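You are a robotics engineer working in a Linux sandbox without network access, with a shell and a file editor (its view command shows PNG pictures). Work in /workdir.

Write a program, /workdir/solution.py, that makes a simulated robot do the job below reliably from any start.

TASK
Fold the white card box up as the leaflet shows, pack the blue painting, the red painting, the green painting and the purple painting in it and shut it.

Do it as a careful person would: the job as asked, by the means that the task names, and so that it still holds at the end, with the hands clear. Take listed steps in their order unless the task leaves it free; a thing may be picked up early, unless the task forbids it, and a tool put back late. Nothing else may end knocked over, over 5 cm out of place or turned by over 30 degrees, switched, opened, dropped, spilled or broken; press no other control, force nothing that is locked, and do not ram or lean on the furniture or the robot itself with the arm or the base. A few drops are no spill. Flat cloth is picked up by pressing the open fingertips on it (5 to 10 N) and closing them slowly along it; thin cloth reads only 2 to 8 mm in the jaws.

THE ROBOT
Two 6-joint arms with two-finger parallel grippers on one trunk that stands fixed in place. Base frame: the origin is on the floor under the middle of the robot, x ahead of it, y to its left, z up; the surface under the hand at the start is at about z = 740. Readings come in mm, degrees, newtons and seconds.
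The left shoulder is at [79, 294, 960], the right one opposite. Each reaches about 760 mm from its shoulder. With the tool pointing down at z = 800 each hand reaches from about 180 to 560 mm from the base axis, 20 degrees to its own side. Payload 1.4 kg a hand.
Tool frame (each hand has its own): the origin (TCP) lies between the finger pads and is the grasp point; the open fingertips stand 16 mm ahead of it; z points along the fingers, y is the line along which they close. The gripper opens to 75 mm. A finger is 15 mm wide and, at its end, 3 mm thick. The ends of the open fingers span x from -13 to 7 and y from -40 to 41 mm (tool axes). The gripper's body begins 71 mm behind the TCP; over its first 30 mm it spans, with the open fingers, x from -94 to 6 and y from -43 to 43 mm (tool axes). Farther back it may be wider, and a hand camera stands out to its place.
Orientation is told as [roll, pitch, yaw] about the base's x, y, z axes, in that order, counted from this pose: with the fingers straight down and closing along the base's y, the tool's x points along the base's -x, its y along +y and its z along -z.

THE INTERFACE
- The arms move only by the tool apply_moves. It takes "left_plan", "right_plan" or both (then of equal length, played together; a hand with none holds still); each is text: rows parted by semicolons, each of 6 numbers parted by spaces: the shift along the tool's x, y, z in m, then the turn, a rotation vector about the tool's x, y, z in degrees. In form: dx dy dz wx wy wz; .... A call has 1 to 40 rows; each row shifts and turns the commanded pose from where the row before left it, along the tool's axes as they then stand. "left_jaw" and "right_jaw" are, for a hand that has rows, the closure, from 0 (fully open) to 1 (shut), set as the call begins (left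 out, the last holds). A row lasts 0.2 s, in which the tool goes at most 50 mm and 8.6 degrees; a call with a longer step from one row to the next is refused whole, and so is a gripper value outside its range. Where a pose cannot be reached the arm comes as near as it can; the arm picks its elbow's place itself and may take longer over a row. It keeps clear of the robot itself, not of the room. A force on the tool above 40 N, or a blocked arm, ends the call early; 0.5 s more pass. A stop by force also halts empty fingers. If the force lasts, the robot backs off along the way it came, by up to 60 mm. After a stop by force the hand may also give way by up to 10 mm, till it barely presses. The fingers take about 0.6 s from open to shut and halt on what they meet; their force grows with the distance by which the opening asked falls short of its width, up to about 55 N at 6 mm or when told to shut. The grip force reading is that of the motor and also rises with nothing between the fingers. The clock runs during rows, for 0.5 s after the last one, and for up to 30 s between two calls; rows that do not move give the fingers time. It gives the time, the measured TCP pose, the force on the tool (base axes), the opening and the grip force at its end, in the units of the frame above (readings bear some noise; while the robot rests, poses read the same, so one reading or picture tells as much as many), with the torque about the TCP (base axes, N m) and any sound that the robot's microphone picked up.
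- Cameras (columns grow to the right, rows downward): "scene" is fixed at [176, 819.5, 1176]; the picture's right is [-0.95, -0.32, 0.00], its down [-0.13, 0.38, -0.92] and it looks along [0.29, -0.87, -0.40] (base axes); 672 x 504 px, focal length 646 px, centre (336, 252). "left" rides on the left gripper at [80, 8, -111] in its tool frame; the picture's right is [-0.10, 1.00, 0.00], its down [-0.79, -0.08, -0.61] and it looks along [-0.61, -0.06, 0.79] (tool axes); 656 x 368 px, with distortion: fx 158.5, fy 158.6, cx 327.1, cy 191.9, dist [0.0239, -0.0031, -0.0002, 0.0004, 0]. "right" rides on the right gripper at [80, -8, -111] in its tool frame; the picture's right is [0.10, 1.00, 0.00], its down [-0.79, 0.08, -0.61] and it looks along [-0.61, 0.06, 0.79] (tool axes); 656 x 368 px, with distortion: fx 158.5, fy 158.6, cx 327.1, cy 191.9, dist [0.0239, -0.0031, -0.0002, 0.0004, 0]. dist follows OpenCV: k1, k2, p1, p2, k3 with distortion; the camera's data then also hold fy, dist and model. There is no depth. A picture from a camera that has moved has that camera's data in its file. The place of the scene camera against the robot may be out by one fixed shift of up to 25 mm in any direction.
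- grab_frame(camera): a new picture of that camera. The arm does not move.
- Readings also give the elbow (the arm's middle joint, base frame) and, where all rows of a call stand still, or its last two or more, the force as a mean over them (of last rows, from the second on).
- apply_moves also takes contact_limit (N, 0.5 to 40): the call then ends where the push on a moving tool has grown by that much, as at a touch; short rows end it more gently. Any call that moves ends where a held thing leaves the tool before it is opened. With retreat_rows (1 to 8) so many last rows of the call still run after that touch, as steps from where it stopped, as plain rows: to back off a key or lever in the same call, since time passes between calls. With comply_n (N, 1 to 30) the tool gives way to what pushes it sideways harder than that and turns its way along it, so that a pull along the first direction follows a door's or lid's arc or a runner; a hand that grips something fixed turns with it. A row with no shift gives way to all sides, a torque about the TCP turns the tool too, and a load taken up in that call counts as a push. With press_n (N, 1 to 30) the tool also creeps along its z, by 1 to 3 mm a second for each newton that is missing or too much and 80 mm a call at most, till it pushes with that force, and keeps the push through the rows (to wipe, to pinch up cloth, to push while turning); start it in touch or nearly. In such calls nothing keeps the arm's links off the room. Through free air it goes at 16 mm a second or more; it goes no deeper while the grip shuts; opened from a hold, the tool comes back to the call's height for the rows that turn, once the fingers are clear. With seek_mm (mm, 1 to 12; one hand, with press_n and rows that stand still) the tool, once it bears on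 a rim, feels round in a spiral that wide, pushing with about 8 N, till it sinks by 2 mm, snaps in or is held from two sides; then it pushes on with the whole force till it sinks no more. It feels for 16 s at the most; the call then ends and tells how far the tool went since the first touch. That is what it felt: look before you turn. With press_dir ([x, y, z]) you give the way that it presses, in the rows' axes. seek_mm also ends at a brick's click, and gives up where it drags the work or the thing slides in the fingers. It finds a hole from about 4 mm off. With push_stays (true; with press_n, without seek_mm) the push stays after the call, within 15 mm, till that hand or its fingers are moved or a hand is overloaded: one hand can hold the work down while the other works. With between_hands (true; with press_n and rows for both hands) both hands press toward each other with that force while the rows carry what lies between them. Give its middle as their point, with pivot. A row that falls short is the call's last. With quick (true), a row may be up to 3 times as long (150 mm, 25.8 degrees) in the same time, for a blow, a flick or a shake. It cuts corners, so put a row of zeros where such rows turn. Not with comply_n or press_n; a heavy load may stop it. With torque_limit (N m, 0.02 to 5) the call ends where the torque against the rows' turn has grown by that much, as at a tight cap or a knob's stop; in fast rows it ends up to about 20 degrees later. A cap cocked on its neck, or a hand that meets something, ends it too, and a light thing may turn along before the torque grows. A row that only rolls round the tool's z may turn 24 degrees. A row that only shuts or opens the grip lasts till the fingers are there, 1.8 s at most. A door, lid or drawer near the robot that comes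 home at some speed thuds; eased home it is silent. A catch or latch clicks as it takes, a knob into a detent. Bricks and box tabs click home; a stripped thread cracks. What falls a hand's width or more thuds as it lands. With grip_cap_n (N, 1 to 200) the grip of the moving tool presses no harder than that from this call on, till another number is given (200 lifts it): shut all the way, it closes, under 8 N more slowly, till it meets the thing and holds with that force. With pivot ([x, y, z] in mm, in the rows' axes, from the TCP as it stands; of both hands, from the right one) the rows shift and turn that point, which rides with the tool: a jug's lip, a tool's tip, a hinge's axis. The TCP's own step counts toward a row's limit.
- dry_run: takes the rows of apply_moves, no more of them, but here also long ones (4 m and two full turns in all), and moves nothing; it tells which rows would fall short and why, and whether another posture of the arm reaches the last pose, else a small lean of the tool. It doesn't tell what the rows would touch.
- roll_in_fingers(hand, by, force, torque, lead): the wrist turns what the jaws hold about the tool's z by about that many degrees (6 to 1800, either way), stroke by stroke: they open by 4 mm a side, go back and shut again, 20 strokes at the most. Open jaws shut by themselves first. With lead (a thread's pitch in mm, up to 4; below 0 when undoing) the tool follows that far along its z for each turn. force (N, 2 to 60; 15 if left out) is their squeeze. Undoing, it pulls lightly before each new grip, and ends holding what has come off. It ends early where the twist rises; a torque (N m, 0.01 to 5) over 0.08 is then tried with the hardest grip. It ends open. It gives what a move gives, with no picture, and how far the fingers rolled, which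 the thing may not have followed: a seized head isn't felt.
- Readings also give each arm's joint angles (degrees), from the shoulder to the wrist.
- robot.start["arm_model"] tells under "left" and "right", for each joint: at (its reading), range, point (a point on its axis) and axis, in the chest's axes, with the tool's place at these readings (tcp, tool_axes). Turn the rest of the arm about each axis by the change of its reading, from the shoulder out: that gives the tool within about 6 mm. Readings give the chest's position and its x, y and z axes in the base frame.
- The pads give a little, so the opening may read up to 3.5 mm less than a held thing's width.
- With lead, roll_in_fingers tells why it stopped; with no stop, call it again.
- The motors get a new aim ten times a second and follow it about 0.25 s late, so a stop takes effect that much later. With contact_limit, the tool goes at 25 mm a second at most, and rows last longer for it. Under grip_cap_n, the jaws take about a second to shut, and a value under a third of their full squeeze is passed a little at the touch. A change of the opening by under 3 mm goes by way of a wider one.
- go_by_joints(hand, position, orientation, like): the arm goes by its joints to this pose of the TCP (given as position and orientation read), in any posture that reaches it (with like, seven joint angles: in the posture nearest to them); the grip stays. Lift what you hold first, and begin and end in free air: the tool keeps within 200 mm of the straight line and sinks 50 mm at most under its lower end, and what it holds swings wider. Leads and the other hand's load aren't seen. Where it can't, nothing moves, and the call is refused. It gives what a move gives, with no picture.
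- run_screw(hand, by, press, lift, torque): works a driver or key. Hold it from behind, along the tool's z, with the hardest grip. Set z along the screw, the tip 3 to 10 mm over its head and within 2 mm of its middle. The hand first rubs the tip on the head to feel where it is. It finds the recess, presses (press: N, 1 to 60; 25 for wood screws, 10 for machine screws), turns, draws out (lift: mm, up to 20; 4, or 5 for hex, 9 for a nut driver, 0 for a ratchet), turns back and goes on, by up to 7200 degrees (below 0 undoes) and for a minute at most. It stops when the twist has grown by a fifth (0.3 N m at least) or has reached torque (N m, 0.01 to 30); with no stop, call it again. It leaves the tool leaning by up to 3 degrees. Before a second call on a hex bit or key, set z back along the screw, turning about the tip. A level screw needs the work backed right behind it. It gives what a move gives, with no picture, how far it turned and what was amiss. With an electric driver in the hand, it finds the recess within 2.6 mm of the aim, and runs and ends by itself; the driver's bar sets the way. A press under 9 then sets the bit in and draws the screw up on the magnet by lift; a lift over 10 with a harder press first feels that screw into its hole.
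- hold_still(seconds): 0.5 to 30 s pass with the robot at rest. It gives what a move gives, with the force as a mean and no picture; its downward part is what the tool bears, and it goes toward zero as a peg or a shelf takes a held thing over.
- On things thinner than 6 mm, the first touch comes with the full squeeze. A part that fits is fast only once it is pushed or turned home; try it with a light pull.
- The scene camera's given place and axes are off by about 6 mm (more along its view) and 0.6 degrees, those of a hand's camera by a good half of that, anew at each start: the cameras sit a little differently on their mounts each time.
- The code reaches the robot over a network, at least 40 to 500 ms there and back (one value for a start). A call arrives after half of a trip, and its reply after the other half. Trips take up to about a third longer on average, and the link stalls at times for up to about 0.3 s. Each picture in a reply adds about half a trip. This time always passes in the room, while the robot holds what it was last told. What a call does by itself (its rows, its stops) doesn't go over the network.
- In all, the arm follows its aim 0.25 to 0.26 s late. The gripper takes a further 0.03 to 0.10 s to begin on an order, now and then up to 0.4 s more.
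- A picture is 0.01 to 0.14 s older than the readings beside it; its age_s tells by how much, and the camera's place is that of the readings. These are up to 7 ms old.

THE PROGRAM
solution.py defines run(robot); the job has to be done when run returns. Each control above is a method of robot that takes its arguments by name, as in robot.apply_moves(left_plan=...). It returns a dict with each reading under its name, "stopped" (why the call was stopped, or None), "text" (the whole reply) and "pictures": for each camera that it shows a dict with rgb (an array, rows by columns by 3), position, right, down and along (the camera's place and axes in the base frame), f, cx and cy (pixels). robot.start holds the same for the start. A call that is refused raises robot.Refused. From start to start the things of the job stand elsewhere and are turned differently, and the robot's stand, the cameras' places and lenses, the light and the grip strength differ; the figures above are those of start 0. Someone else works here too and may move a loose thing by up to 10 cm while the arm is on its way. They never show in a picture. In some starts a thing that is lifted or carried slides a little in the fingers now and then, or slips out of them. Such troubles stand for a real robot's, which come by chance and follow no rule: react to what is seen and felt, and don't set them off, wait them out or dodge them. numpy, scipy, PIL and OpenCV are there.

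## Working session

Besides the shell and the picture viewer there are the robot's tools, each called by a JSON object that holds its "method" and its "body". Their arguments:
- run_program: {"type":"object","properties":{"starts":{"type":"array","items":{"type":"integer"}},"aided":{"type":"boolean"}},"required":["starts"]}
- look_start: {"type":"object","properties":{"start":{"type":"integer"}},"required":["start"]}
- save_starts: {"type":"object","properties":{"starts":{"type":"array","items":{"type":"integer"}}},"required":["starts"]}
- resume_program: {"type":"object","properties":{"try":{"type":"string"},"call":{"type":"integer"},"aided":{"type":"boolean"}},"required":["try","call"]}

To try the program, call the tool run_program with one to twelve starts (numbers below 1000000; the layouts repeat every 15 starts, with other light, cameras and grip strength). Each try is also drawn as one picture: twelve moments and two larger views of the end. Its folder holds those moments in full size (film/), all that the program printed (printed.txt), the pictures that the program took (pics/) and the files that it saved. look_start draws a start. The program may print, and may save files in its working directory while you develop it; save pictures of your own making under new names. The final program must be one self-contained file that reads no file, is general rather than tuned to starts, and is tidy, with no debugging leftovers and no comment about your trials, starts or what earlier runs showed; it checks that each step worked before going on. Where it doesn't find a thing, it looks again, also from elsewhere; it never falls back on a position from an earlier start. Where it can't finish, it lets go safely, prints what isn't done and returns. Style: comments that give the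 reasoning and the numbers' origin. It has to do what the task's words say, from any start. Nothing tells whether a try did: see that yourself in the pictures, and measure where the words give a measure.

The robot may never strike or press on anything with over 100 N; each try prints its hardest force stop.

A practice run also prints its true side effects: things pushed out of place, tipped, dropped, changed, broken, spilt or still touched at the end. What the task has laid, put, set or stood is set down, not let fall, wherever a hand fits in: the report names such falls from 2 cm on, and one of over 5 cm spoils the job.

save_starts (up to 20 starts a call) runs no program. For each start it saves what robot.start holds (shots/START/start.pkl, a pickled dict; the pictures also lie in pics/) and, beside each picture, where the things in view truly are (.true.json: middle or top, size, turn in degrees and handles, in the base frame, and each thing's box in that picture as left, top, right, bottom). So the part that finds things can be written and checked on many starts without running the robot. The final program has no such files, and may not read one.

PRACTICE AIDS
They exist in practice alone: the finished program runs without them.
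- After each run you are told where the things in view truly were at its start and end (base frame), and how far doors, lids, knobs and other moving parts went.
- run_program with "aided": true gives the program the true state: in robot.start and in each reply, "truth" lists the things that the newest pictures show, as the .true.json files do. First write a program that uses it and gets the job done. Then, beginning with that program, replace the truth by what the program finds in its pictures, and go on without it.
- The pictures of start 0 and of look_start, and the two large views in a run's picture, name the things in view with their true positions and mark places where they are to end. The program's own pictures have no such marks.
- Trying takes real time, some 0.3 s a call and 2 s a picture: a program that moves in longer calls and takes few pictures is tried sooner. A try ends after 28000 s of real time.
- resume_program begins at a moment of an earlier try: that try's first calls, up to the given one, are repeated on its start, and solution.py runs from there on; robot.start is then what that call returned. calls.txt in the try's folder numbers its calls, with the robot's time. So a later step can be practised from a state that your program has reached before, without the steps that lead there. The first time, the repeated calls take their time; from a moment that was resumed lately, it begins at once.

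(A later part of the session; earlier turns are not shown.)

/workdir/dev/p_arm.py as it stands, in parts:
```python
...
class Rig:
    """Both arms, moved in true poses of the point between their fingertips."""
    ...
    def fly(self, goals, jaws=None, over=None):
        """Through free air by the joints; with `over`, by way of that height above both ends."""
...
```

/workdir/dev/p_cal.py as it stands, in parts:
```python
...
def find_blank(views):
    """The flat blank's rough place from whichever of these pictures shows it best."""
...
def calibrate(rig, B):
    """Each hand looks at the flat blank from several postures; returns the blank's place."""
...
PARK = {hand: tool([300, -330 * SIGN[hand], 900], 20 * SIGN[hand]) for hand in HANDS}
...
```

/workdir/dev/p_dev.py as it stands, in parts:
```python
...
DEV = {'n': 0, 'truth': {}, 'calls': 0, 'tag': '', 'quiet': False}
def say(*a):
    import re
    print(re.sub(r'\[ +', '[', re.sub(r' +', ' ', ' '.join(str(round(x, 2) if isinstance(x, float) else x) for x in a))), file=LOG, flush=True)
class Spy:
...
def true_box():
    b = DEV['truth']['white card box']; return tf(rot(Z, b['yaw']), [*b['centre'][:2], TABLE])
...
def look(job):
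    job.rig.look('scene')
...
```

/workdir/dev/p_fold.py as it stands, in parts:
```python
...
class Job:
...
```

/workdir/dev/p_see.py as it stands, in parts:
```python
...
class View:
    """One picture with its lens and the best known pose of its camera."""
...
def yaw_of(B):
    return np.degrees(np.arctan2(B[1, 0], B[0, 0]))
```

```bash
cd /workdir/dev; cat p_lid.py p_script.py p_dev.py e31.py e32.py mk.sh lg.sh; cat p_cal.py
```

```text
    def raise_back(self, end=90.0):
        """Lifts the lid, drives the shut fingers along the bench under the back wall's top and pushes it up."""
        frame = self.crease('back')
        hand = self.nearer(frame)
        s = station(self.rig[hand], frame, 0, [((215, 0, 6), 52), (on_lid(10, 40, 100), 52), ((40, 0, 3), 50), (behind(end), 50)])
        self.begin(hand, 0, [s.pose([215, 0, 56], 52), s.pose(on_lid(10, 40, 100), 52), s.pose(behind(end), 50)], [(0, 0), (0, 10)], coming={'back': end, 'lid': 30})
        self.rig.move({hand: s.pose([215, 0, 8], 52)}, mm=8)
        self.work(hand, s.at([180, 0, 7], 52, -1.5 * X), mm=5)
        self.work(hand, [s.at(on_lid(wall, lid, r), 52, force * unit(wall + lid + 90)) for wall, lid, r, force in ((2, 12, 128, 1), (6, 30, 118, 1.2), (9, 50, 100, 1.4), (10, 62, 80, 1.8), (10, 63, 45, 2.5), (10, 60, 25, 2.5))], mm=7)
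        self.work(hand, [s.at([58, 0, 12], 50, -X), s.at([56, 0, 2], 50, -X - Z)], mm=6, rest=1)
        self.work(hand, s.at([42, 0, 2], 50, -4 * X - 2 * Z), mm=3, rest=1)
        self.push_back(s, end)

    def push_back(self, s, end):
        hand = s.arm.hand
        self.sweep(s, lambda a: (behind(a), 50), lambda a: np.interp(a, [14, 50], [4, 5.5]) * unit(max(140, a + 90)), 5, end)
        self.work(hand, [s.at(behind(65), 50, 2 * unit(155)), s.at(behind(45), 50), s.at([70, 0, 25], 52), s.at([130, 0, 45], 52), s.at([150, 0, 90], 45)], mm=7)
        self.let_go()
def script(job, first=0):
    def park():
        for c,hand,t in (('blue','left',pose(330,410,0)),('green','left',pose(440,410,0)),('red','right',pose(330,-410,0)),('purple','right',pose(440,-410,0))):
            job.shift_painting(hand,true_painting(job,c),t,25)
    def need(k,v): assert DEV.get('mock') or job.angles[k]>v,(k,job.angles[k])
    def fold(*a): job.fold(*a); job.let_go()
    steps=[('park',park,{}),
      ('crackR',lambda:job.crack('sideR','sideL',43.1,183),dict(sideR=6)),
      ('crackL',lambda:job.crack('sideL','sideR',43.1,183),dict(sideL=6)),
      ('sideR',lambda:fold('sideR',43.1,4.8,148,[(-48.5,0)]),dict(sideR=81)),
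      ('sideL',lambda:fold('sideL',43.1,4.8,148,[(48.5,0)]),dict(sideL=81)),
      ('carryR',lambda:job.carry(pose(450,50,-122)),{}),
      ('earR',lambda:job.tuck('earR'),dict(earR=85)),
      ('heelR',lambda:job.tuck('heelR',175),dict(heelR=92)),
      ('carryL',lambda:job.carry(pose(450,-50,-58)),{}),
      ('earL',lambda:job.tuck('earL'),dict(earL=85)),
      ('heelL',lambda:job.tuck('heelL',175),dict(heelL=92)),
      ('carryH',lambda:job.carry(pose(420,80,-65)),{}),
      ('heave',lambda:job.heave('front',[(30,-86),(45,-86)],'left','sideL',20),dict(front=7)),
      ('carryF',lambda:job.carry(pose(385,-50,5)),{}),
      ('crease',job.crease_roll,dict(front=14,top=44,inner=2)),
      ('roll',job.roll_front,dict(front=89,top=89,inner=90,sideR=89,sideL=89)),
      ('carryW',lambda:job.carry(pose(310,0,-90)),{}),
      ('crackwR',lambda:job.crack('wingR','wingL',35.2,174,189),dict(wingR=6)),
      ('crackwL',lambda:job.crack('wingL','wingR',35.2,174,189),dict(wingL=6)),
      ('wingR',lambda:fold('wingR',35.2,5.5,174,[(-48,189)],189),dict(wingR=95)),
      ('wingL',lambda:fold('wingL',35.2,5.5,174,[(48,189)],189),dict(wingL=95)),
      ('carryP',lambda:job.carry(pose(430,-180,18)),{}),
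      ('heaveP',lambda:job.heave('flap',[(x,254) for x in (-30,0,30)],'right','sideL',20,42),dict(flap=10)),
      ('flap',lambda:fold('flap',35.7,5,98,[(x,160) for x in (-30,0,30)],0,22),dict(flap=47)),
      ('back',job.raise_back,dict(back=44,lid=28))]
    names=[s[0] for s in steps]
    for tag,do,want in steps[names.index(first) if first else 0:]:
        DEV['tag']=tag; do(); upd(job,**want); say('== done',tag,DEV['calls'])
        for k,v in want.items():
            if k!='inner' or v>10: need(k,v-max(4,v/5) if v>10 else 2)

import pickle, os
np.set_printoptions(precision=1, suppress=True, linewidth=250)
LOG = open('log.txt', 'w')
DEV = {'n': 0, 'truth': {}, 'calls': 0, 'tag': '', 'quiet': False}
def say(*a):
    import re
    print(re.sub(r'\[ +', '[', re.sub(r' +', ' ', ' '.join(str(round(x, 2) if isinstance(x, float) else x) for x in a))), file=LOG, flush=True)
class Spy:
    def __init__(s, robot):
        s.r = robot; s.start = robot.start; s.Refused = robot.Refused; s.keep(robot.start)
    def keep(s, r):
        for t in r.get('truth', []) or []: DEV['truth'][t['name'].replace('white card box ', '')] = t
        DEV['fresh'] = [t['name'].replace('white card box ', '') for t in r.get('truth', []) or []]
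        if 'left_position' in r: DEV['last'] = {k: v for k, v in r.items() if k not in ('pictures', 'truth')}
    def __getattr__(s, k):
        def f(**kw):
            r = getattr(s.r, k)(**kw); DEV['calls'] += 1; s.keep(r)
            if k == 'grab_frame': DEV['pic'] = r['pictures'][kw['camera']]
            return r
        return f
TRUE_NAME = {'front wall': 'front', 'wall top': 'top', 'inner wall': 'inner', 'back wall': 'back', 'lid': 'lid', 'lid flap': 'flap'}
for _s, _t in (('left', 'L'), ('right', 'R')):
    TRUE_NAME.update({_s + ' side': 'side' + _t, _s + ' front ear': 'ear' + _t, _s + ' back ear': 'heel' + _t, _s + ' lid wing': 'wing' + _t})
def true_angles():
    return {TRUE_NAME[k]: t['now'] for k, t in DEV['truth'].items() if 'now' in t and k in TRUE_NAME}
def true_box():
    b = DEV['truth']['white card box']; return tf(rot(Z, b['yaw']), [*b['centre'][:2], TABLE])
def moved(k, v):
    seen = DEV.setdefault('shown', {})
    if abs(seen.get(k, 0) - v) < 0.9: return False
    seen[k] = v; return True
def changed(text):
    b = DEV['truth']['white card box']; v = np.r_[b['centre'], b['yaw'], b['tilt']]
    if np.abs(v - DEV.get('boxv', 0)).max() < 1.9: return ''
    DEV['boxv'] = v; return text
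def truth_line():
    if 'white card box' not in DEV['truth']: return ''
    b = DEV['truth']['white card box']; fresh = [TRUE_NAME.get(k) for k in DEV['fresh']]
    return ' '.join('%s%s=%.1f' % (k, '' if k in fresh else '?', v) for k, v in true_angles().items() if moved(k, v)) + changed(' box(%.0f %.0f %.0f y%.0f t%.0f)' % (*b['centre'], b['yaw'], b['tilt']))
def note(rig, plans, reply):
    save_state(rig, DEV['calls'])
    extra = [l for l in reply['text'].split('\n') if not l.startswith(('stops so far', 'time_s', 'left_', 'right_', 'left joints', 'right joints', 'chest'))]
    if not DEV['quiet']:
        Bi = inv(DEV['job'].B if 'job' in DEV and DEV['job'].B is not None else DEV.get('B', np.eye(4)))
        R = Bi[:3, :3]; r0 = lambda v: np.round(v).astype(int); line = truth_line()
        if line.strip() or not DEV.get('brief'):
            say('#%d' % DEV['calls'], DEV['tag'], *['%s%s e%s F%s w%.0f' % (h[0], r0(ap(Bi, rig[h].pose[:3, 3])), r0(R @ (rig[h].pose[:3, 3] - rig[h].goal[:3, 3])), r0(R @ rig[h].force), rig[h].width) for h in plans if not (DEV.get('job') and DEV['job'].held and DEV['job'].held[0] == h and len(plans) > 1)], line)
    if extra: say('   TEXT #%d' % DEV['calls'], str(extra)[:200])
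def check(hand, q, room):
    if room < 0 and DEV.get('warned') != DEV['calls']:
        DEV['warned'] = DEV['calls']; say('   REACH', hand, q, room)
def shot(rig, camera, view):
    job = DEV.get('job'); save_state(rig, DEV['calls'])
    pickle.dump(dict(pic=DEV['pic'], cam=camera, pose=view.pose, tag=DEV['tag'], truth=dict(DEV['truth']), ang=true_angles(), fresh=[TRUE_NAME.get(k) for k in DEV['fresh']],
                     B=job.B if job else DEV.get('B'), est=dict(job.angles) if job else None, tips={h: rig[h].pose for h in HANDS}, widths={h: rig[h].width for h in HANDS}), open('snap_%03d.pkl' % DEV['calls'], 'wb'))
    line = truth_line()
    if not DEV['quiet'] and (line.strip() or not DEV.get('brief')): say('#%d look' % DEV['calls'], camera, line)
def save_state(rig, name):
    os.makedirs('st', exist_ok=True); job = DEV.get('job')
    pickle.dump(dict(arms={h: rig[h].__dict__ for h in HANDS}, truth=DEV['truth'], calls=DEV['calls'], B=DEV.get('B'), job={k: v for k, v in job.__dict__.items() if k not in ('rig', 'robot')} if job else None), open('st/%s.pkl' % name, 'wb'))
def load_state(robot, run, call):
    import glob
    d = pickle.load(open(glob.glob('/workdir/runs/%03d_*/st/%d.pkl' % (run, call))[0], 'rb')); rig = Rig.__new__(Rig); rig.robot = robot; rig.heard = ''; rig.arms = {}
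    for h in HANDS:
        rig.arms[h] = Arm.__new__(Arm); rig.arms[h].__dict__.update(d['arms'][h]); rig.arms[h].push = np.r_[rig.arms[h].push, 0, 0, 0][:6]
    DEV['truth'] = {**d['truth'], **DEV['truth']}; DEV['calls'] = d['calls']
    return rig, d
def clearance(rig, qs):
    cmd = {h: q + rig[h].effort(q, p) / STIFFNESS for h, (q, p) in qs.items()}; qs = {h: v[0] for h, v in qs.items()}
    cam = min(ap(forward(h, qs[h])[0], [(105, 0, -108), (-94, 43, -71), (-94, -43, -71)])[:, 2].min() for h in HANDS) - TABLE
    return min(apart(qs), apart(cmd)), cam, min(trunk_room(h, Q[h]) for h in HANDS for Q in (qs, cmd)), min((np.minimum(Q[h] - LIMITS[:, 0], LIMITS[:, 1] - Q[h])).min() for h in HANDS for Q in (qs, cmd)), min(Q[h][2] - 28.8 for h in HANDS for Q in (qs, cmd))
_play = Rig.play
def play(self, plans, jaws=None, **o):
    n = max(len(p) for p in plans.values())
    g = np.min([clearance(self, {h: plans[h][min(i, len(plans[h]) - 1)] if h in plans else (self[h].aim, self[h].push) for h in HANDS}) for i in list(range(0, n, 2)) + [n - 1]], 0)
    M = DEV.setdefault('min', {}); M[DEV['tag']] = np.minimum(g, M.get(DEV['tag'], 999))
    if g[0] < 12 or g[1] < 12 or g[2] < 10: say('   CLOSE hands %.0f body-table %.0f trunk %.0f' % tuple(g[:3]), DEV['tag'])
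    return _play(self, plans, jaws, **o)
Rig.play = play
def true_painting(job, colour):
    t = DEV['truth'][colour + ' painting']
    return job.true0 @ tf(rot(Z, t['yaw']), [*t['centre'][:2], t['foot_top_z'][0]])
def pose(x, y, yaw, z=0):
    return tf(rot(Z, yaw), [x, y, TABLE + z])
def upd(job, **fake):
    B, old = job.B, job.angles; truth_update(job)
    if DEV.get('mock'): job.B, job.angles = B, {**old, **fake}
def look(job):
    job.rig.look('scene')
def peek(job, hands=HANDS):
    if not DEV.get('mock'):
        for h in hands: job.rig.look(h)
        job.rig.look('scene')
def truth_update(job):
    look(job); job.angles = {k: v for k, v in true_angles().items()}
    if 'true0' not in job.__dict__: job.true0 = job.B @ inv(true_box())
    job.B = job.true0 @ true_box()
def resume(robot, run, call):
    robot = Spy(robot); rig, d = load_state(robot, run, call); job = DEV['job'] = Job(rig, d['B'])
    job.__dict__.update(d['job'] or {})
    return rig, job

def script(job, first=0):
    def park():
        for c,hand,t in (('blue','left',pose(330,410,0)),('green','left',pose(440,410,0)),('red','right',pose(330,-410,0)),('purple','right',pose(440,-410,0))):
            job.shift_painting(hand,true_painting(job,c),t,25)
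    def need(k,v): assert DEV.get('mock') or job.angles[k]>v,(k,job.angles[k])
    def fold(*a): job.fold(*a); job.let_go()
    steps=[('park',park,{}),
      ('crackR',lambda:job.crack('sideR','sideL',43.1,183),dict(sideR=6)),
      ('crackL',lambda:job.crack('sideL','sideR',43.1,183),dict(sideL=6)),
      ('sideR',lambda:fold('sideR',43.1,4.8,148,[(-48.5,0)]),dict(sideR=81)),
      ('sideL',lambda:fold('sideL',43.1,4.8,148,[(48.5,0)]),dict(sideL=81)),
      ('carryR',lambda:job.carry(pose(450,50,-122)),{}),
      ('earR',lambda:job.tuck('earR'),dict(earR=85)),
      ('heelR',lambda:job.tuck('heelR',175),dict(heelR=92)),
      ('carryL',lambda:job.carry(pose(450,-50,-58)),{}),
      ('earL',lambda:job.tuck('earL'),dict(earL=85)),
      ('heelL',lambda:job.tuck('heelL',175),dict(heelL=92)),
      ('carryH',lambda:job.carry(pose(420,80,-65)),{}),
      ('heave',lambda:job.heave('front',[(30,-86),(45,-86)],'left','sideL',20),dict(front=7)),
      ('carryF',lambda:job.carry(pose(385,-50,5)),{}),
      ('crease',job.crease_roll,dict(front=14,top=44,inner=2)),
      ('roll',job.roll_front,dict(front=89,top=89,inner=90,sideR=89,sideL=89)),
      ('carryW',lambda:job.carry(pose(310,0,-90)),{}),
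      ('crackwR',lambda:job.crack('wingR','wingL',35.2,174,189),dict(wingR=6)),
      ('crackwL',lambda:job.crack('wingL','wingR',35.2,174,189),dict(wingL=6)),
      ('wingR',lambda:fold('wingR',35.2,5.5,174,[(-48,189)],189),dict(wingR=95)),
      ('wingL',lambda:fold('wingL',35.2,5.5,174,[(48,189)],189),dict(wingL=95)),
      ('carryP',lambda:job.carry(pose(430,-180,18)),{}),
      ('heaveP',lambda:job.heave('flap',[(x,263) for x in (-30,0,30)],'right','sideL',20,50),dict(flap=15)),
      ('flap',lambda:fold('flap',35.7,5,98,[(x,160) for x in (-30,0,30)],0,22),dict(flap=47)),
      ('back',job.raise_back,dict(back=44,lid=28))]
    names=[s[0] for s in steps]
    for tag,do,want in steps[names.index(first) if first else 0:]:
        DEV['tag']=tag; do(); upd(job,**want); say('== done',tag,DEV['calls'])
        for k,v in want.items():
            if k!='inner' or v>10: need(k,v-max(4,v/5) if v>10 else 2)
def run(robot):
    DEV['brief']=True
    if DEV.get('mock'):
        rig,job=resume(robot,12,31)
    else:
        robot=Spy(robot); rig=Rig(robot)
        B=find_blank([View(p) for p in robot.start['pictures'].values()]); DEV['B']=B
        B=calibrate(rig,B); job=DEV['job']=Job(rig,B)
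    upd(job); script(job)
def run(robot):
    DEV['brief']=True
    rig,job=resume(robot,57,433); upd(job); script(job,'flap')
#!/bin/bash
cd /workdir/dev; cat p_core.py p_see.py p_arm.py p_cal.py p_fold.py p_lid.py p_dev.py "$@" > ../solution.py; python3 -m py_compile ../solution.py
#!/bin/bash
# lg.sh [from-call] [to-call] : tail of the newest log
f=$(ls -d /workdir/runs/* | tail -1); [ -n "$RUN" ] && f=$(ls -d /workdir/runs/$RUN* | tail -1)
awk -v a=${1:-0} -v b=${2:-99999} '/^#/{n=substr($1,2)+0} n>=a&&n<=b' $f/log.txt | grep -v '^survey' | sed 's/\[0 0 0\] F/ F/' | cut -c1-${W:-190}; tail -5 $f/printed.txt


# ---------------------------------------------------------------- calibration

def find_blank(views):
    """The flat blank's rough place from whichever of these pictures shows it best."""
    best = (0.0, None)
    for view in views:
        score, B = match_blank(view, (450, 0), 260, np.arange(0, 360, 6), scale=8.0)
        score, B = match_blank(view, B[:2, 3], 16, yaw_of(B) + np.arange(-6, 6.1, 1.5))
        C, _, support, _ = fit_edges(view, inv(B) @ view.pose, {}, np.diag([2, 2, 2, 12, 12, 12.0]) ** 2, reaches=(10, 7, 4, 2))
        fraction, hits = share(support)
        if fraction > 0.6 and hits * fraction > best[0]:
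            best = (hits * fraction, level_pose(view.pose, C))
    return best[1]


def level_pose(camera, C):
    """The pose on the bench of a frame in which the camera stands at C."""
    R = rot(Z, yaw_of(camera @ inv(C)))
    return tf(R, [*(camera[:3, 3] - R @ C[:3, 3])[:2], TABLE])


def solve_arms(rig, B, sightings):
    """Both arms' errors and the blank's place, from each hand's poses as seen against the blank."""
    spread = np.tile([1.0, 1.0, 1.0, 3, 3, 3, 0.4, 0.4, 0.4, 8, 8, 4], 2)

    def place(x):
        return nudge(B, np.array([0, 0, x[24], x[25], x[26], 0]))

    def misses(x):
        out = [x[:24] / spread, x[24:] / 100]
        for hand, links, seen in sightings:
            k = 12 * HANDS.index(hand)
            T, S = rig[hand].model(links, x[k:k + 12]), place(x) @ seen
            out += [(T[:3, 3] - S[:3, 3]) / 0.6, rotvec(T[:3, :3] @ S[:3, :3].T) / 0.15]
        return np.concatenate(out)
    start = np.r_[rig['left'].errors, rig['right'].errors, 0, 0, 0]
    x = least_squares(misses, start, max_nfev=6).x
    fit = least_squares(misses, x, loss='soft_l1', f_scale=2.0, max_nfev=6)
    rig['left'].errors, rig['right'].errors = fit.x[:12], fit.x[12:24]
    return place(fit.x), np.abs(fit.fun[27:]).reshape(-1, 6).max(1)


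def calibrate(rig, B):
    """Each hand looks at the flat blank from several postures; returns the blank's place."""
    sightings = []
    for hand in HANDS:
        arm, s = rig[hand], SIGN[hand]
        rig.fly({h: PARK[h] for h in HANDS if h != hand}, {h: 75 for h in HANDS})
        middle = ap(B, [0, 10, 0])
        heading = np.degrees(np.arctan2(*(middle - arm_base(hand))[1::-1]))
        marks, seen = [], []
        for k, (ahead, aside, height, turn, pitch, roll) in enumerate(SURVEY):
            R = rot(Z, heading)
            G = nearest_reachable(arm, tf(R @ tool([0, 0, 0], s * turn, pitch, s * roll)[:3, :3], middle + R @ [ahead, s * aside, height]))
            rig.fly({hand: G})
            view = rig.look(hand)
            marks.append(fingertips(view, arm.mount))
            guess = B
            if k == 0:
                guess = match_blank(view, B[:2, 3], 60, yaw_of(B) + np.arange(-12, 12.1, 2))[1]
            C, _, support, _ = fit_edges(view, inv(guess) @ view.pose, {}, np.diag([3, 3, 3, 10, 10, 10.0]) ** 2, reaches=(16, 12, 8, 5, 3, 2, 2))
            say('survey', hand, k, share(support), marks[-1] is not None)
            if share(support)[0] > 0.7 and share(support)[1] > 50:
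                seen.append((arm.links, C))
                B = solve_arms(rig, B, sightings + [(hand, links, C @ inv(arm.mount)) for links, C in seen])[0]
        marks = [m for m in marks if m is not None]
        if len(marks) < 2 or len(seen) < 4:
            raise Trouble('the blank was not seen well enough')
        rays = view.rays(np.median(marks, 0)) @ arm.mount[:3, :3].T
        across = [np.eye(3) - np.outer(r, r) / (r @ r) for r in rays]
        arm.mount[:3, 3] = np.linalg.solve(sum(across), sum(A @ mark for A, mark in zip(across, TIP_MARKS)))
        sightings += [(hand, links, C @ inv(arm.mount)) for links, C in seen]
        B, misses = solve_arms(rig, B, sightings)
        say('cal', hand, arm.errors, arm.mount[:3, 3], misses, B[:3, 3], yaw_of(B), arm.band, arm.bias)
    return B


def nearest_reachable(arm, G, room=5.0):
    """G, drawn toward the arm and leant outward until the joints have room."""
    out = (G[:3, 3] - arm_base(arm.hand)) * [1, 1, 0]
    out /= np.linalg.norm(out)
    for k in range(25):
        T = shifted(about(np.cross(out, Z), 2.0 * k, G[:3, 3]) @ G, -2.0 * k * out)
        if arm.joints(T)[1] >= room:
            break
    return T


PARK = {hand: tool([300, -330 * SIGN[hand], 900], 20 * SIGN[hand]) for hand in HANDS}
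SURVEY = [(-20, 0, 140, 0, 0, 0), (10, -70, 70, -70, 0, 0), (-40, -90, 60, -20, -5, 25), (-50, 0, 60, 0, -15, 0),
          (-10, 90, 60, 30, 0, -25), (10, 40, 70, 75, 5, 0), (50, 0, 80, 0, 22, 0)]
```

```bash
cd /workdir/dev; cat p_see.py; cat lib.py mock.py opt.py sheet.py
```

```text
# ---------------------------------------------------------------- the box

CARD = 3.0


def _panels():
    """name: (parent, point on the crease, axis that folds it up, outline, which outline edges are cut)."""
    def both(half, cuts):
        return half + [(-x, y) for x, y in half[::-1]], cuts
    table = {
        'floor': (None, None, None, *both([(91.5, -69), (91.5, 69)], '0000')),
        'front': ('floor', (0, -69), -X, *both([(93.2, -112.2), (93.2, -75), (91.5, -69)], '100010')),
        'top': ('front', (0, -112.2), -X, *both([(89, -118.7), (89, -112.2)], '0000')),
        'inner': ('top', (0, -118.7), -X, *both([(32, -160.3), (35, -163.2), (66.5, -163.2), (69, -160.3), (86, -160.3), (89, -118.7)], '010110110101')),
        'back': ('floor', (0, 69), X, *both([(91.5, 69), (91.5, 112.3)], '1010')),
        'lid': ('back', (0, 112.3), X, *both([(87, 112.3), (87, 240)], '0000')),
        'flap': ('lid', (0, 240), X, *both([(82.5, 240), (70.6, 275.7)], '1110')),
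    }
    right = {
        'side': ('floor', (91.5, 0), -Y, [(91.5, -65.7), (134.6, -65.7), (134.6, 65.7), (91.5, 65.7)], '0100'),
        'ear': ('side', (0, -65.7), -X, [(94.8, -122), (122.7, -122), (132.7, -101.7), (132.7, -65.7), (94.8, -65.7)], '11101'),
        'heel': ('side', (0, 65.7), X, [(94.8, 65.7), (132.7, 65.7), (132.7, 96.4), (122.7, 116.6), (94.8, 116.6)], '01111'),
        'wing': ('lid', (87, 0), -Y, [(87, 118.5), (94, 119.5), (98.5, 122.2), (110.4, 135.2), (122.2, 157), (122.2, 220.6), (87, 234.4)], '0011110'),
    }
    for name, (parent, point, axis, outline, cuts) in right.items():
        table[name + 'R'] = (parent + 'R' * (parent == 'side'), point, axis, outline, cuts)
        table[name + 'L'] = (parent + 'L' * (parent == 'side'), (-point[0], point[1]), axis * [1, -1, 1],
                             [(-x, y) for x, y in outline[::-1]], cuts[-2::-1] + cuts[-1])
    return table


PANELS = _panels()
NAMES = list(PANELS)
CREASES = NAMES[1:]
SLOTS = [[(s * 50.3 - 18.3, -64.9), (s * 50.3 - 18.3, -60.3), (s * 50.3 + 18.3, -60.3), (s * 50.3 + 18.3, -64.9)] for s in (1, -1)]


def _edge_samples(step=5.0):
    rows = []
    loops = [(k, PANELS[n][3], PANELS[n][4]) for k, n in enumerate(NAMES)] + [(0, slot, '1111') for slot in SLOTS]
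    for k, outline, cuts in loops:
        for a, b, cut in zip(np.array(outline, float), np.roll(outline, -1, 0), cuts):
            length = np.linalg.norm(b - a)
            if cut == '1':
                n = max(1, int((length - 4) / step))
                d = (b - a) / length
                rows += [(k, *(a + b) / 2 + d * step * (i - (n - 1) / 2), *d) for i in range(n)]
    rows = np.array(rows)
    return rows[:, 0].astype(int), rows[:, 1:3], rows[:, 3:5]


EDGE_PANEL, EDGE_POINT, EDGE_ALONG = _edge_samples()


def frames(angles):
    """For each panel the move that takes its flat coordinates to its folded place in the floor's frame."""
    out = {'floor': np.eye(4)}
    for name in CREASES:
        parent, point, axis = PANELS[name][:3]
        out[name] = out[parent] @ about(axis, angles.get(name, 0.0), [*point, CARD / 2])
    return out


def inside(outline, P):
    """Which of the points P (n x 2) lie in the polygon."""
    a = np.array(outline, float)[:, None]
    b = np.roll(a, -1, 0)
    crosses = (a[..., 1] > P[:, 1]) != (b[..., 1] > P[:, 1])
    x = a[..., 0] + (P[:, 1] - a[..., 1]) * (b[..., 0] - a[..., 0]) / (b[..., 1] - a[..., 1] + 1e-9)
    return (crosses & (P[:, 0] < x)).sum(0) % 2 == 1


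# ---------------------------------------------------------------- pictures

class View:
    """One picture with its lens and the best known pose of its camera."""

    def __init__(self, picture):
        self.rgb = np.asarray(picture['rgb'])
        axes = np.array([picture['right'], picture['down'], picture['along']], float).T
        self.given = tf(Ro.from_matrix(axes).as_matrix(), picture['position'])
        self.pose = self.given
        self.f = np.array([picture['f'], picture.get('fy', picture['f'])], float)
        self.centre = np.array([picture['cx'], picture['cy']], float)
        self.dist = np.array(picture.get('dist', np.zeros(5)), float)
        self.blue = cv2.GaussianBlur(self.rgb[..., 2].astype(np.float32), (0, 0), 0.6)
        self.level = float(np.percentile(self.blue, 97))
        black = (self.rgb.max(2) < max(45, 0.3 * self.level)).astype(np.uint8)
        self.black = cv2.dilate(cv2.morphologyEx(black, cv2.MORPH_OPEN, np.ones((9, 9), np.uint8)), np.ones((5, 5), np.uint8))

    def pixels(self, Pc):
        z = np.maximum(Pc[..., 2], 1e-3)
        x, y = np.clip(Pc[..., 0] / z, -4, 4), np.clip(Pc[..., 1] / z, -4, 4)
        k1, k2, p1, p2, k3 = self.dist
        r = np.minimum(x * x + y * y, 7.0)
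        g = 1 + r * (k1 + r * (k2 + r * k3))
        return np.stack([x * g + 2 * p1 * x * y + p2 * (r + 2 * x * x), y * g + p1 * (r + 2 * y * y) + 2 * p2 * x * y], -1) * self.f + self.centre

    def project(self, P):
        return self.pixels(ap(inv(self.pose), P))

    def rays(self, uv):
        K = np.array([[self.f[0], 0, self.centre[0]], [0, self.f[1], self.centre[1]], [0, 0, 1]])
        xy = cv2.undistortPoints(np.asarray(uv, float).reshape(-1, 1, 2), K, self.dist).reshape(-1, 2)
        return np.c_[xy, np.ones(len(xy))]

    def sample(self, image, uv, outside=np.nan):
        uv = uv.astype(np.float32)
        return cv2.remap(image, uv[..., 0], uv[..., 1], cv2.INTER_LINEAR, borderMode=cv2.BORDER_CONSTANT, borderValue=(outside,) * 3)


def edge_points(C, angles, which=None):
    """Samples on the cut edges, each on the face that looks at the camera C (in the floor's frame)."""
    F = np.array(list(frames(angles).values()))
    if which is None:
        eye = np.einsum('kji,kj->ki', F[:, :3, :3], C[:3, 3] - F[:, :3, 3])
        which = (np.arange(len(EDGE_PANEL)), np.where(eye[EDGE_PANEL, 2] > CARD / 2, CARD, 0.0))
    index, face = which
    G = F[EDGE_PANEL[index]]
    return np.einsum('kij,kj->ki', G[:, :3, :3], np.c_[EDGE_POINT[index], face]) + G[:, :3, 3], G, which


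def visible_edges(view, C, angles, only=None):
    """Pixel, outward normal in the picture and identity of every edge sample that no other panel hides."""
    P, G, (index, face) = edge_points(C, angles)
    eye, to_camera = C[:3, 3], inv(C)
    Pc = ap(to_camera, P)
    sight = (eye - P) / np.linalg.norm(eye - P, axis=1)[:, None]
    ok = (Pc[:, 2] > 20) & (np.hypot(Pc[:, 0], Pc[:, 1]) < 2.5 * Pc[:, 2]) & (np.abs((sight * G[:, :3, 2]).sum(1)) > 0.1)
    if only is not None:
        ok &= np.isin(EDGE_PANEL, [NAMES.index(n) for n in only])
    for k, (name, F) in enumerate(frames(angles).items()):
        e, Q = ap(inv(F), eye), ap(inv(F), P)
        for level in (0.0, CARD):
            t = (level - Q[:, 2]) / (e[2] - Q[:, 2] + 1e-9)
            test = np.flatnonzero(ok & (t > 1e-3) & (t < 1) & (EDGE_PANEL != k))
            if len(test):
                ok[test] &= ~inside(PANELS[name][3], (Q[test] + t[test, None] * (e - Q[test]))[:, :2])
    P, G, index, face = P[ok], G[ok], index[ok], face[ok]
    along = np.einsum('kij,kj->ki', G[:, :3, :2], EDGE_ALONG[index])
    out = np.einsum('kij,kj->ki', G[:, :3, :2], EDGE_ALONG[index][:, ::-1] * [1, -1])
    uv = view.pixels(ap(to_camera, P))
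    tangent = view.pixels(ap(to_camera, P + 0.1 * along)) - uv
    normal = tangent[:, ::-1] * [1, -1] / (np.linalg.norm(tangent, axis=1)[:, None] + 1e-12)
    normal *= np.sign(((view.pixels(ap(to_camera, P + 0.1 * out)) - uv) * normal).sum(1))[:, None]
    free = view.sample(view.black, uv[None], 1)[0] == 0 if len(uv) else np.zeros(0, bool)
    return uv[free], normal[free], (index[free], face[free])


def edge_steps(view, uv, normal, reach):
    """The fall in brightness across each sample, at half-pixel offsets out to `reach`."""
    s = np.arange(-reach - 1, reach + 1.01, 0.5)
    points = uv[:, None] + s[None, :, None] * normal[:, None]
    v = view.sample(view.blue, points)
    v[view.sample(view.black, points, 1) > 0] = np.nan
    return s[2:-2], np.nan_to_num((v[:, :-4] - v[:, 4:]) / (v[:, :-4] + 0.25 * view.level))


def nudge(C, x):
    """The pose turned about its own origin by x[:3] degrees and shifted by x[3:6] mm."""
    return tf(cv2.Rodrigues(np.radians(x[:3]))[0] @ C[:3, :3], C[:3, 3] + x[3:6])


def fit_edges(view, C, angles, spread, loose=None, reaches=(8, 5, 3, 2, 2)):
    """Refines the camera's pose C in the floor's frame, and the creases named in `loose`.

    `spread` is the 6 x 6 covariance of C's error; `loose` gives each free crease's spread in degrees.
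    Returns pose, angles, the share of samples that found their edge, and the covariance of all.
    """
    loose = loose or {}
    x = np.zeros(6 + len(loose))
    prior = np.diag(np.r_[np.zeros(6), [1 / s ** 2 for s in loose.values()]])
    prior[:6, :6] = np.linalg.inv(spread)

    def state(x):
        return nudge(C, x), {**angles, **{n: angles.get(n, 0.0) + d for n, d in zip(loose, x[6:])}}
    H, hits = prior, np.zeros(0, bool)
    index = np.zeros(0, int)
    for reach in reaches:
        uv, normal, (index, face) = visible_edges(view, *state(x))
        hits = np.zeros(len(index), bool)
        if len(uv) < 8:
            break
        s, step = edge_steps(view, uv, normal, reach)
        k = np.clip((np.minimum(step, 0.35) * (1 - 0.5 * (s / reach) ** 2) + 0.2 * step).argmax(1), 1, len(s) - 2)
        i = np.arange(len(k))
        k = np.clip(k + np.sign(step[i, k + 1] - step[i, k - 1]).astype(int) * (np.maximum(step[i, k + 1], step[i, k - 1]) > step[i, k]), 1, len(s) - 2)
        a, b, c = step[i, k - 1], step[i, k], step[i, k + 1]
        found = uv + (s[k] + 0.25 * np.clip((a - c) / (a - 2 * b + c - 1e-9), -2, 2))[:, None] * normal
        ok = b > 0.08
        if ok.sum() < 8:
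            break
        which = (index[ok], face[ok])

        def miss(x):
            pose, now = state(x)
            return ((view.pixels(ap(inv(pose), edge_points(pose, now, which)[0])) - found[ok]) * normal[ok]).sum(1)
        r = miss(x)
        J = np.array([(miss(x + 0.01 * e) - r) / 0.01 for e in np.eye(len(x))]).T
        dx = np.zeros(len(x))
        for _ in range(6):
            w = 1 / (1 + ((r + J @ dx) / (reach / 4)) ** 2) ** 2 / 0.6 ** 2
            H = J.T @ (J * w[:, None]) + prior
            dx = -np.linalg.solve(H, J.T @ (w * r) + prior @ x)
        x = x + dx
        hits[ok] = np.abs(r + J @ dx) < 1.0
    support = {n: (int(hits[EDGE_PANEL[index] == k].sum()), int((EDGE_PANEL[index] == k).sum())) for k, n in enumerate(NAMES)}
    return (*state(x), support, np.linalg.inv(H))


def fingertips(view, mount):
    """The pixel of each open finger's point, found as the apex of its dark outline against the card."""
    tips = []
    for guess in view.pixels(ap(inv(mount), TIP_MARKS)):
        u, v = np.meshgrid(np.arange(-13, 13, 0.125), np.arange(-13, 16, 0.125))
        patch = view.sample(view.blue, np.stack([u, v], -1) + guess)
        dark, light = np.percentile(patch, [4, 70])
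        if light - dark < 0.3 * view.level:
            return None
        count, labels, stats, _ = cv2.connectedComponentsWithStats((patch < dark + 0.45 * (light - dark)).astype(np.uint8))
        rows, cols = np.nonzero(labels == 1 + stats[1:, cv2.CC_STAT_AREA].argmax())
        top = rows < rows.min() + 12
        if rows.min() == 0 or np.ptp(cols[top]) > 48:
            return None
        tips.append(guess + [u[0, 0] + cols[top].mean() / 8, v[0, 0] + rows.min() / 8])
    return np.array(tips)


TIP_MARKS = np.array([[6.0, -39.2, -2.1], [6.0, 39.2, -2.1]])


def from_above(view, middle, half, scale, height):
    """The picture laid on a level plane: rows run along the base's x, columns along its y."""
    t = np.arange(-half, half + 1e-6, scale)
    P = np.stack(np.broadcast_arrays(middle[0] + t[:, None], middle[1] + t[None], height), -1)
    Pc = ap(inv(view.pose), P)
    uv = view.pixels(Pc)
    seen = (Pc[..., 2] > 0.37 * np.hypot(Pc[..., 0], Pc[..., 1])) & (view.sample(view.black, uv, 1) == 0)
    return view.sample(view.rgb, uv, 0).astype(np.float32), seen, P


def match_blank(view, middle, span, yaws, scale=4.0):
    """The flat blank's best place near `middle`, by its white against the bench, and a score up to 1."""
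    reach = 320
    rgb, seen, _ = from_above(view, middle, span + reach, scale, TABLE + CARD)
    white = np.clip((rgb[..., 2] / (rgb[..., 0] + 1) - 0.74) / 0.08, -1, 1)
    white[(rgb.min(2) < 0.7 * rgb.max(2)) | (rgb[..., 2] < 0.4 * view.level)] = -1
    white = (white * seen).astype(np.float32)
    best = (-1.0, None)
    for yaw in yaws:
        R = rot(Z, yaw)[:2, :2]
        shape = np.zeros((int(2 * reach / scale) + 1,) * 2, np.uint8)
        for panel in PANELS.values():
            cv2.fillPoly(shape, [np.round((np.array(panel[3]) @ R.T + reach)[:, ::-1] / scale * 16).astype(np.int32)], 1, shift=4)
        band = np.ones((int(48 / scale) + 1,) * 2, np.uint8)
        template = 2.0 * shape - cv2.dilate(shape, band) - 0.6 * cv2.erode(shape, band)
        scores = cv2.matchTemplate(white, template.astype(np.float32), cv2.TM_CCORR) / np.abs(template).sum()
        _, score, _, (col, row) = cv2.minMaxLoc(scores)
        if score > best[0]:
            best = (score, tf(rot(Z, yaw), [middle[0] - span + row * scale, middle[1] - span + col * scale, TABLE]))
    return best


def share(support, names=None):
    hit, count = np.sum([support[n] for n in names or support], 0)
    return hit / (count + 1e-9), hit


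def yaw_of(B):
    return np.degrees(np.arctan2(B[1, 0], B[0, 0]))
import sys,pickle,glob,json; sys.path.insert(0,'/workdir/dev')
for _p in ['p_core.py','p_see.py','p_arm.py','p_cal.py']: exec(open('/workdir/dev/'+_p).read())
np.set_printoptions(precision=2,suppress=True,linewidth=200)
def overlay(view,C,angles,sc=2):
    im=cv2.resize(view.rgb,None,fx=sc,fy=sc,interpolation=cv2.INTER_CUBIC)
    uv,n,_=visible_edges(view,C,angles)
    for u in uv: cv2.circle(im,(int((u[0]+.5)*sc),int((u[1]+.5)*sc)),1,(255,0,0),-1)
    return im[...,::-1].copy()
# offline: runs solution.py against a robot that lands exactly on its aim; prints warnings only
import os,sys,pickle,gc,numpy as np
os.makedirs('/tmp/mock',exist_ok=True); os.chdir('/tmp/mock')
G={'__name__':'sol'}; exec(compile(open('/workdir/solution.py').read(),'solution.py','exec'),G)
class M:
    Refused=RuntimeError
    start=pickle.load(open('/workdir/shots/%s/start.pkl'%(sys.argv[1] if len(sys.argv)>1 else 13),'rb'))
    w={'left':75,'right':75}
    def rep(s):
        rig=G['DEV']['job'].rig; r={'time_s':0,'text':'','stopped':None,'pictures':s.start['pictures']}
        for h in G['HANDS']:
            T=G['forward'](h,rig[h].aim)[0]
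            r[h+'_position']=T[:3,3]-G['TIP']*T[:3,2]; r[h+'_orientation']=G['Ro'].from_matrix(T[:3,:3]@G['DOWN']).as_euler('xyz',degrees=True)
            r[h+'_wrist_force']=-rig[h].push[:3]; r[h+'_torque']=[0,0,0]; r[h+'_gripper_width']=s.w[h]; r[h+'_finger_force']=0
        return r
    def apply_moves(s,**k):
        for h in s.w:
            if h+'_jaw' in k: s.w[h]=75*(1-k[h+'_jaw'])
        return s.rep()
    def grab_frame(s,camera): return s.rep()
    def hold_still(s,seconds): return s.rep()
    def go_by_joints(s,**k): return s.rep()
G['DEV']['mock']=True
try: G['run'](M())
finally:
    L=open('log.txt').read().split('\n'); print(len(L),'lines'); last=''
    for k,v in G['DEV'].get('min',{}).items(): print('%-14s hands %3.0f table %3.0f trunk %3.0f joints %3.0f reach %3.0f'%(k,*v))
# opt.py "step expr" xs ys yaws [angles-dict]: best box poses for a step (ideal arms)
import os,sys,pickle,numpy as np,itertools,multiprocessing as mp
os.environ['OMP_NUM_THREADS']='1'
os.makedirs('/tmp/mock',exist_ok=True); os.chdir('/tmp/mock')
G={'__name__':'sol'}; exec(compile(open('/workdir/solution.py').read(),'solution.py','exec'),G)
class M:
    start=pickle.load(open('/workdir/shots/13/start.pkl','rb'))
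def fast(self,plans,jaws=None,**o):
    for h,p in plans.items():
        a=self[h]; a.aim,a.push=p[-1]; a.q=a.aim.copy(); a.told=G['forward'](h,a.q)[0]
        if jaws and h in jaws: a.width=jaws[h]
G['_play']=fast; G['look']=G['peek']=lambda *a:None; G['say']=lambda *a:(FO.append(a[1]) if a[0]=='force' else None)
FO=[]
G['Rig'].settle=lambda *a,**k:None
def travel(self,goals,jaws=None,over=None):
    G['Rig'].play(self,{h:[(self[h].joints(T)[0],np.zeros(6))] for h,T in goals.items()},jaws)
    if min(self[h].joints(T)[1] for h,T in goals.items())<-4: raise G['Trouble']
G['Rig'].travel=travel
_mv=G['Rig'].move
G['Rig'].move=lambda self,paths,jaws=None,mm=10,deg=5,rest=0,**o:_mv(self,paths,jaws,mm=60,deg=30)
def one(p):
    FO.clear(); G['DEV']['min']={}; rig=G['Rig'](M); job=G['Job'](rig,G['pose'](*p)); job.angles=eval(sys.argv[5]) if len(sys.argv)>5 else dict(sideR=80,sideL=80)
    try: exec(sys.argv[1],G,{'job':job,'rig':rig})
    except G['Trouble']: return (-999,p,None)
    m=np.min(list(G['DEV']['min'].values()),0); return (min(m[0],m[1]-5,m[2]-5,3*m[3],2*m[4],3*(min(FO+[99])-14)),p,m.round(),np.round(FO))
with mp.Pool(2) as P: R=P.map(one,list(itertools.product(*[range(*eval(a)) for a in sys.argv[2:5]])))
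for r in sorted(R,key=lambda r:-r[0])[:5]: print(round(r[0]),*r[1:])
import sys,glob,cv2,numpy as np
# sheet.py run cols scale file-patterns...
run=glob.glob('/workdir/runs/%03d_*'%int(sys.argv[1]))[0]; cols=int(sys.argv[2]); sc=float(sys.argv[3])
fs=[]
for p in sys.argv[4:]: fs+=sorted(glob.glob(run+'/pics/'+p+'.png'))
ims=[]
for f in fs:
    im=cv2.imread(f); im=cv2.resize(im,None,fx=sc,fy=sc,interpolation=cv2.INTER_CUBIC if sc>1 else cv2.INTER_AREA); cv2.putText(im,f.split('/')[-1][:-4],(5,18),0,0.6,(0,255,255),2); ims.append(im)
H=max(i.shape[0] for i in ims);W=max(i.shape[1] for i in ims)
S=np.zeros((H*((len(ims)+cols-1)//cols),W*cols,3),np.uint8)
for k,im in enumerate(ims): S[k//cols*H:k//cols*H+im.shape[0],k%cols*W:k%cols*W+im.shape[1]]=im
cv2.imwrite('/tmp/a.png',S); print(len(fs),S.shape)
```

View /workdir/start0/pics/000_scene.png

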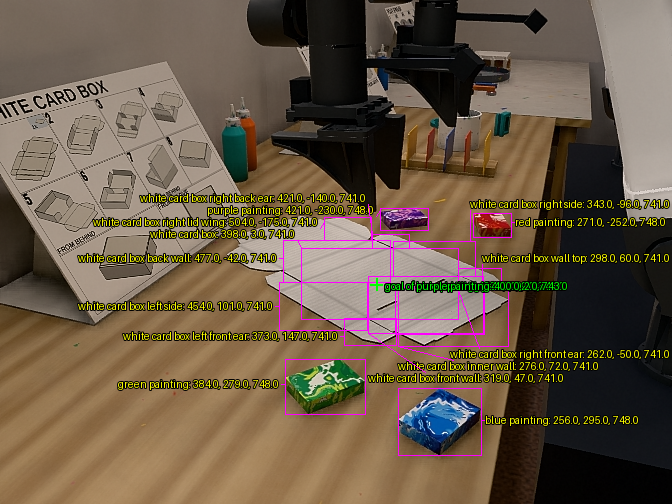

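```bash
cd /workdir; ls runs/058_start13 runs/058_start13/pics runs/058_start13/film | head -80; dev/lg.sh 433 | cut -c1-170
```

```text
runs/058_start13:
calls.txt
film
film.png
log.txt
pics
printed.txt
snap_434.pkl
snap_436.pkl
snap_437.pkl
snap_438.pkl
snap_456.pkl
snap_458.pkl
snap_459.pkl
snap_460.pkl
solution.py
st

runs/058_start13/film:
00_729s.png
01_771s.png
02_771s.png
03_813s.png
04_823s.png
05_823s.png
06_823s.png
07_830s.png
08_859s.png
09_864s.png
10_864s.png
11_891s.png

runs/058_start13/pics:
489_scene.json
489_scene.png
490_scene.json
490_scene.png
492_left.json
492_left.png
493_right.json
493_right.png
494_scene.json
494_scene.png
512_scene.json
512_scene.png
514_left.json
514_left.png
515_right.json
515_right.png
516_scene.json
516_scene.png
#434 look scene earL?=89.9 top=78.8 inner?=100.1 front=89.4 sideL=88.4 earR?=89.5 sideR?=88.5 heelL=88.0 heelR=87.8 wingL=97.6 wingR=97.5 flap=6.7 box(425 -183 742 y16 t0
hold [-30. 160. 3.] 27.3
force 20.0
#443 flap l[1 260 6] e[2 2 -1] F[0 6 1] w30 flap=5.5
#444 flap l[1 260 10] e[1 6 -2] F[1 9 -2] w31 flap=13.8
#445 flap l[1 260 13] e[1 7 -3] F[1 11 -3] w31 flap=19.0
#446 flap l[1 258 16] e[1 9 -2] F[1 10 -1] w31 flap=24.5
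#447 flap l[1 257 17] e[1 10 -3] F[0 11 -1] w31 flap=27.2
#448 flap l[1 256 21] e[1 10 -1] F[0 10 0] w31 flap=34.1
#449 flap l[1 255 21] e[1 12 -2] F[1 12 1] w31 flap=35.4
#451 flap l[2 234 28] e[1 -8 4] F[-1 7 1] w30 flap=78.3
#452 flap l[14 182 56] e[14 -45 24] F[0 0 1] w30 flap=55.3
#453 flap l[-2 246 67] e[0 -2 -1] F[1 -1 -1] w30 flap=51.1
== done flap 456
hold [0. 0. 3.] 13.66
force 20.0
#464 back l[1 248 6] e[0 -1 -1] F[0 2 0] w0 flap=53.4
#465 back l[-1 125 27] e[-1 3 -4] F[0 4 0] w0 back=10.0 lid=53.2
#466 back l[0 128 0] e[0 3 -2] F[-1 4 4] w0 back=7.7 lid=48.9
#467 back l[5 109 0] e[4 -2 -1] F[-1 3 2] w0 back=9.6 lid=55.9
#468 back l[5 109 3] e[5 0 -4] F[1 6 -3] w0 back=13.8 lid=51.5
#469 back l[5 104 15] e[5 -3 3] F[0 7 -2] w0 back=31.4 lid=33.0
#470 back l[5 96 26] e[5 -4 1] F[1 4 -4] w0 back=48.9 lid=27.1
#471 back l[4 93 28] e[4 5 -8] F[2 6 -4] w0 back=55.3 lid=17.5
#472 back l[3 102 17] e[3 18 -21] F[0 1 0] w0 back=39.4 lid=27.8 box(425 -187 742 y16 t0)
 TEXT #472 ['stopped in row 3 (left hand): the arm was blocked (hand on something outside); the commanded pose is now the measured one']
  File "solution.py", line 1245, in play
    return _play(self, plans, jaws, **o)
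  File "solution.py", line 592, in play
    raise Stopped(reply['stopped'] or 'a place is out of reach')
<run_path>.Stopped: stopped in row 3 (left hand): the arm was blocked (hand on something outside); the commanded pose is now the measured one
```

```bash
cd /workdir/dev; cat > e33.py <<'E'
def run(robot):
    import time
    t0=time.time(); DEV['brief']=True
    robot=Spy(robot); rig=Rig(robot)
    B=find_blank([View(p) for p in robot.start['pictures'].values()]); DEV['B']=B
    B=calibrate(rig,B); job=DEV['job']=Job(rig,B)
    rig.fly(PARK); rig.look('scene')
    say('true', true_box()[:3,3], yaw_of(true_box()), 'est', B[:3,3], yaw_of(B), 'time', DEV['last']['time_s'], time.time()-t0)
E
./mk.sh e33.py
```

```text
(no output)
```

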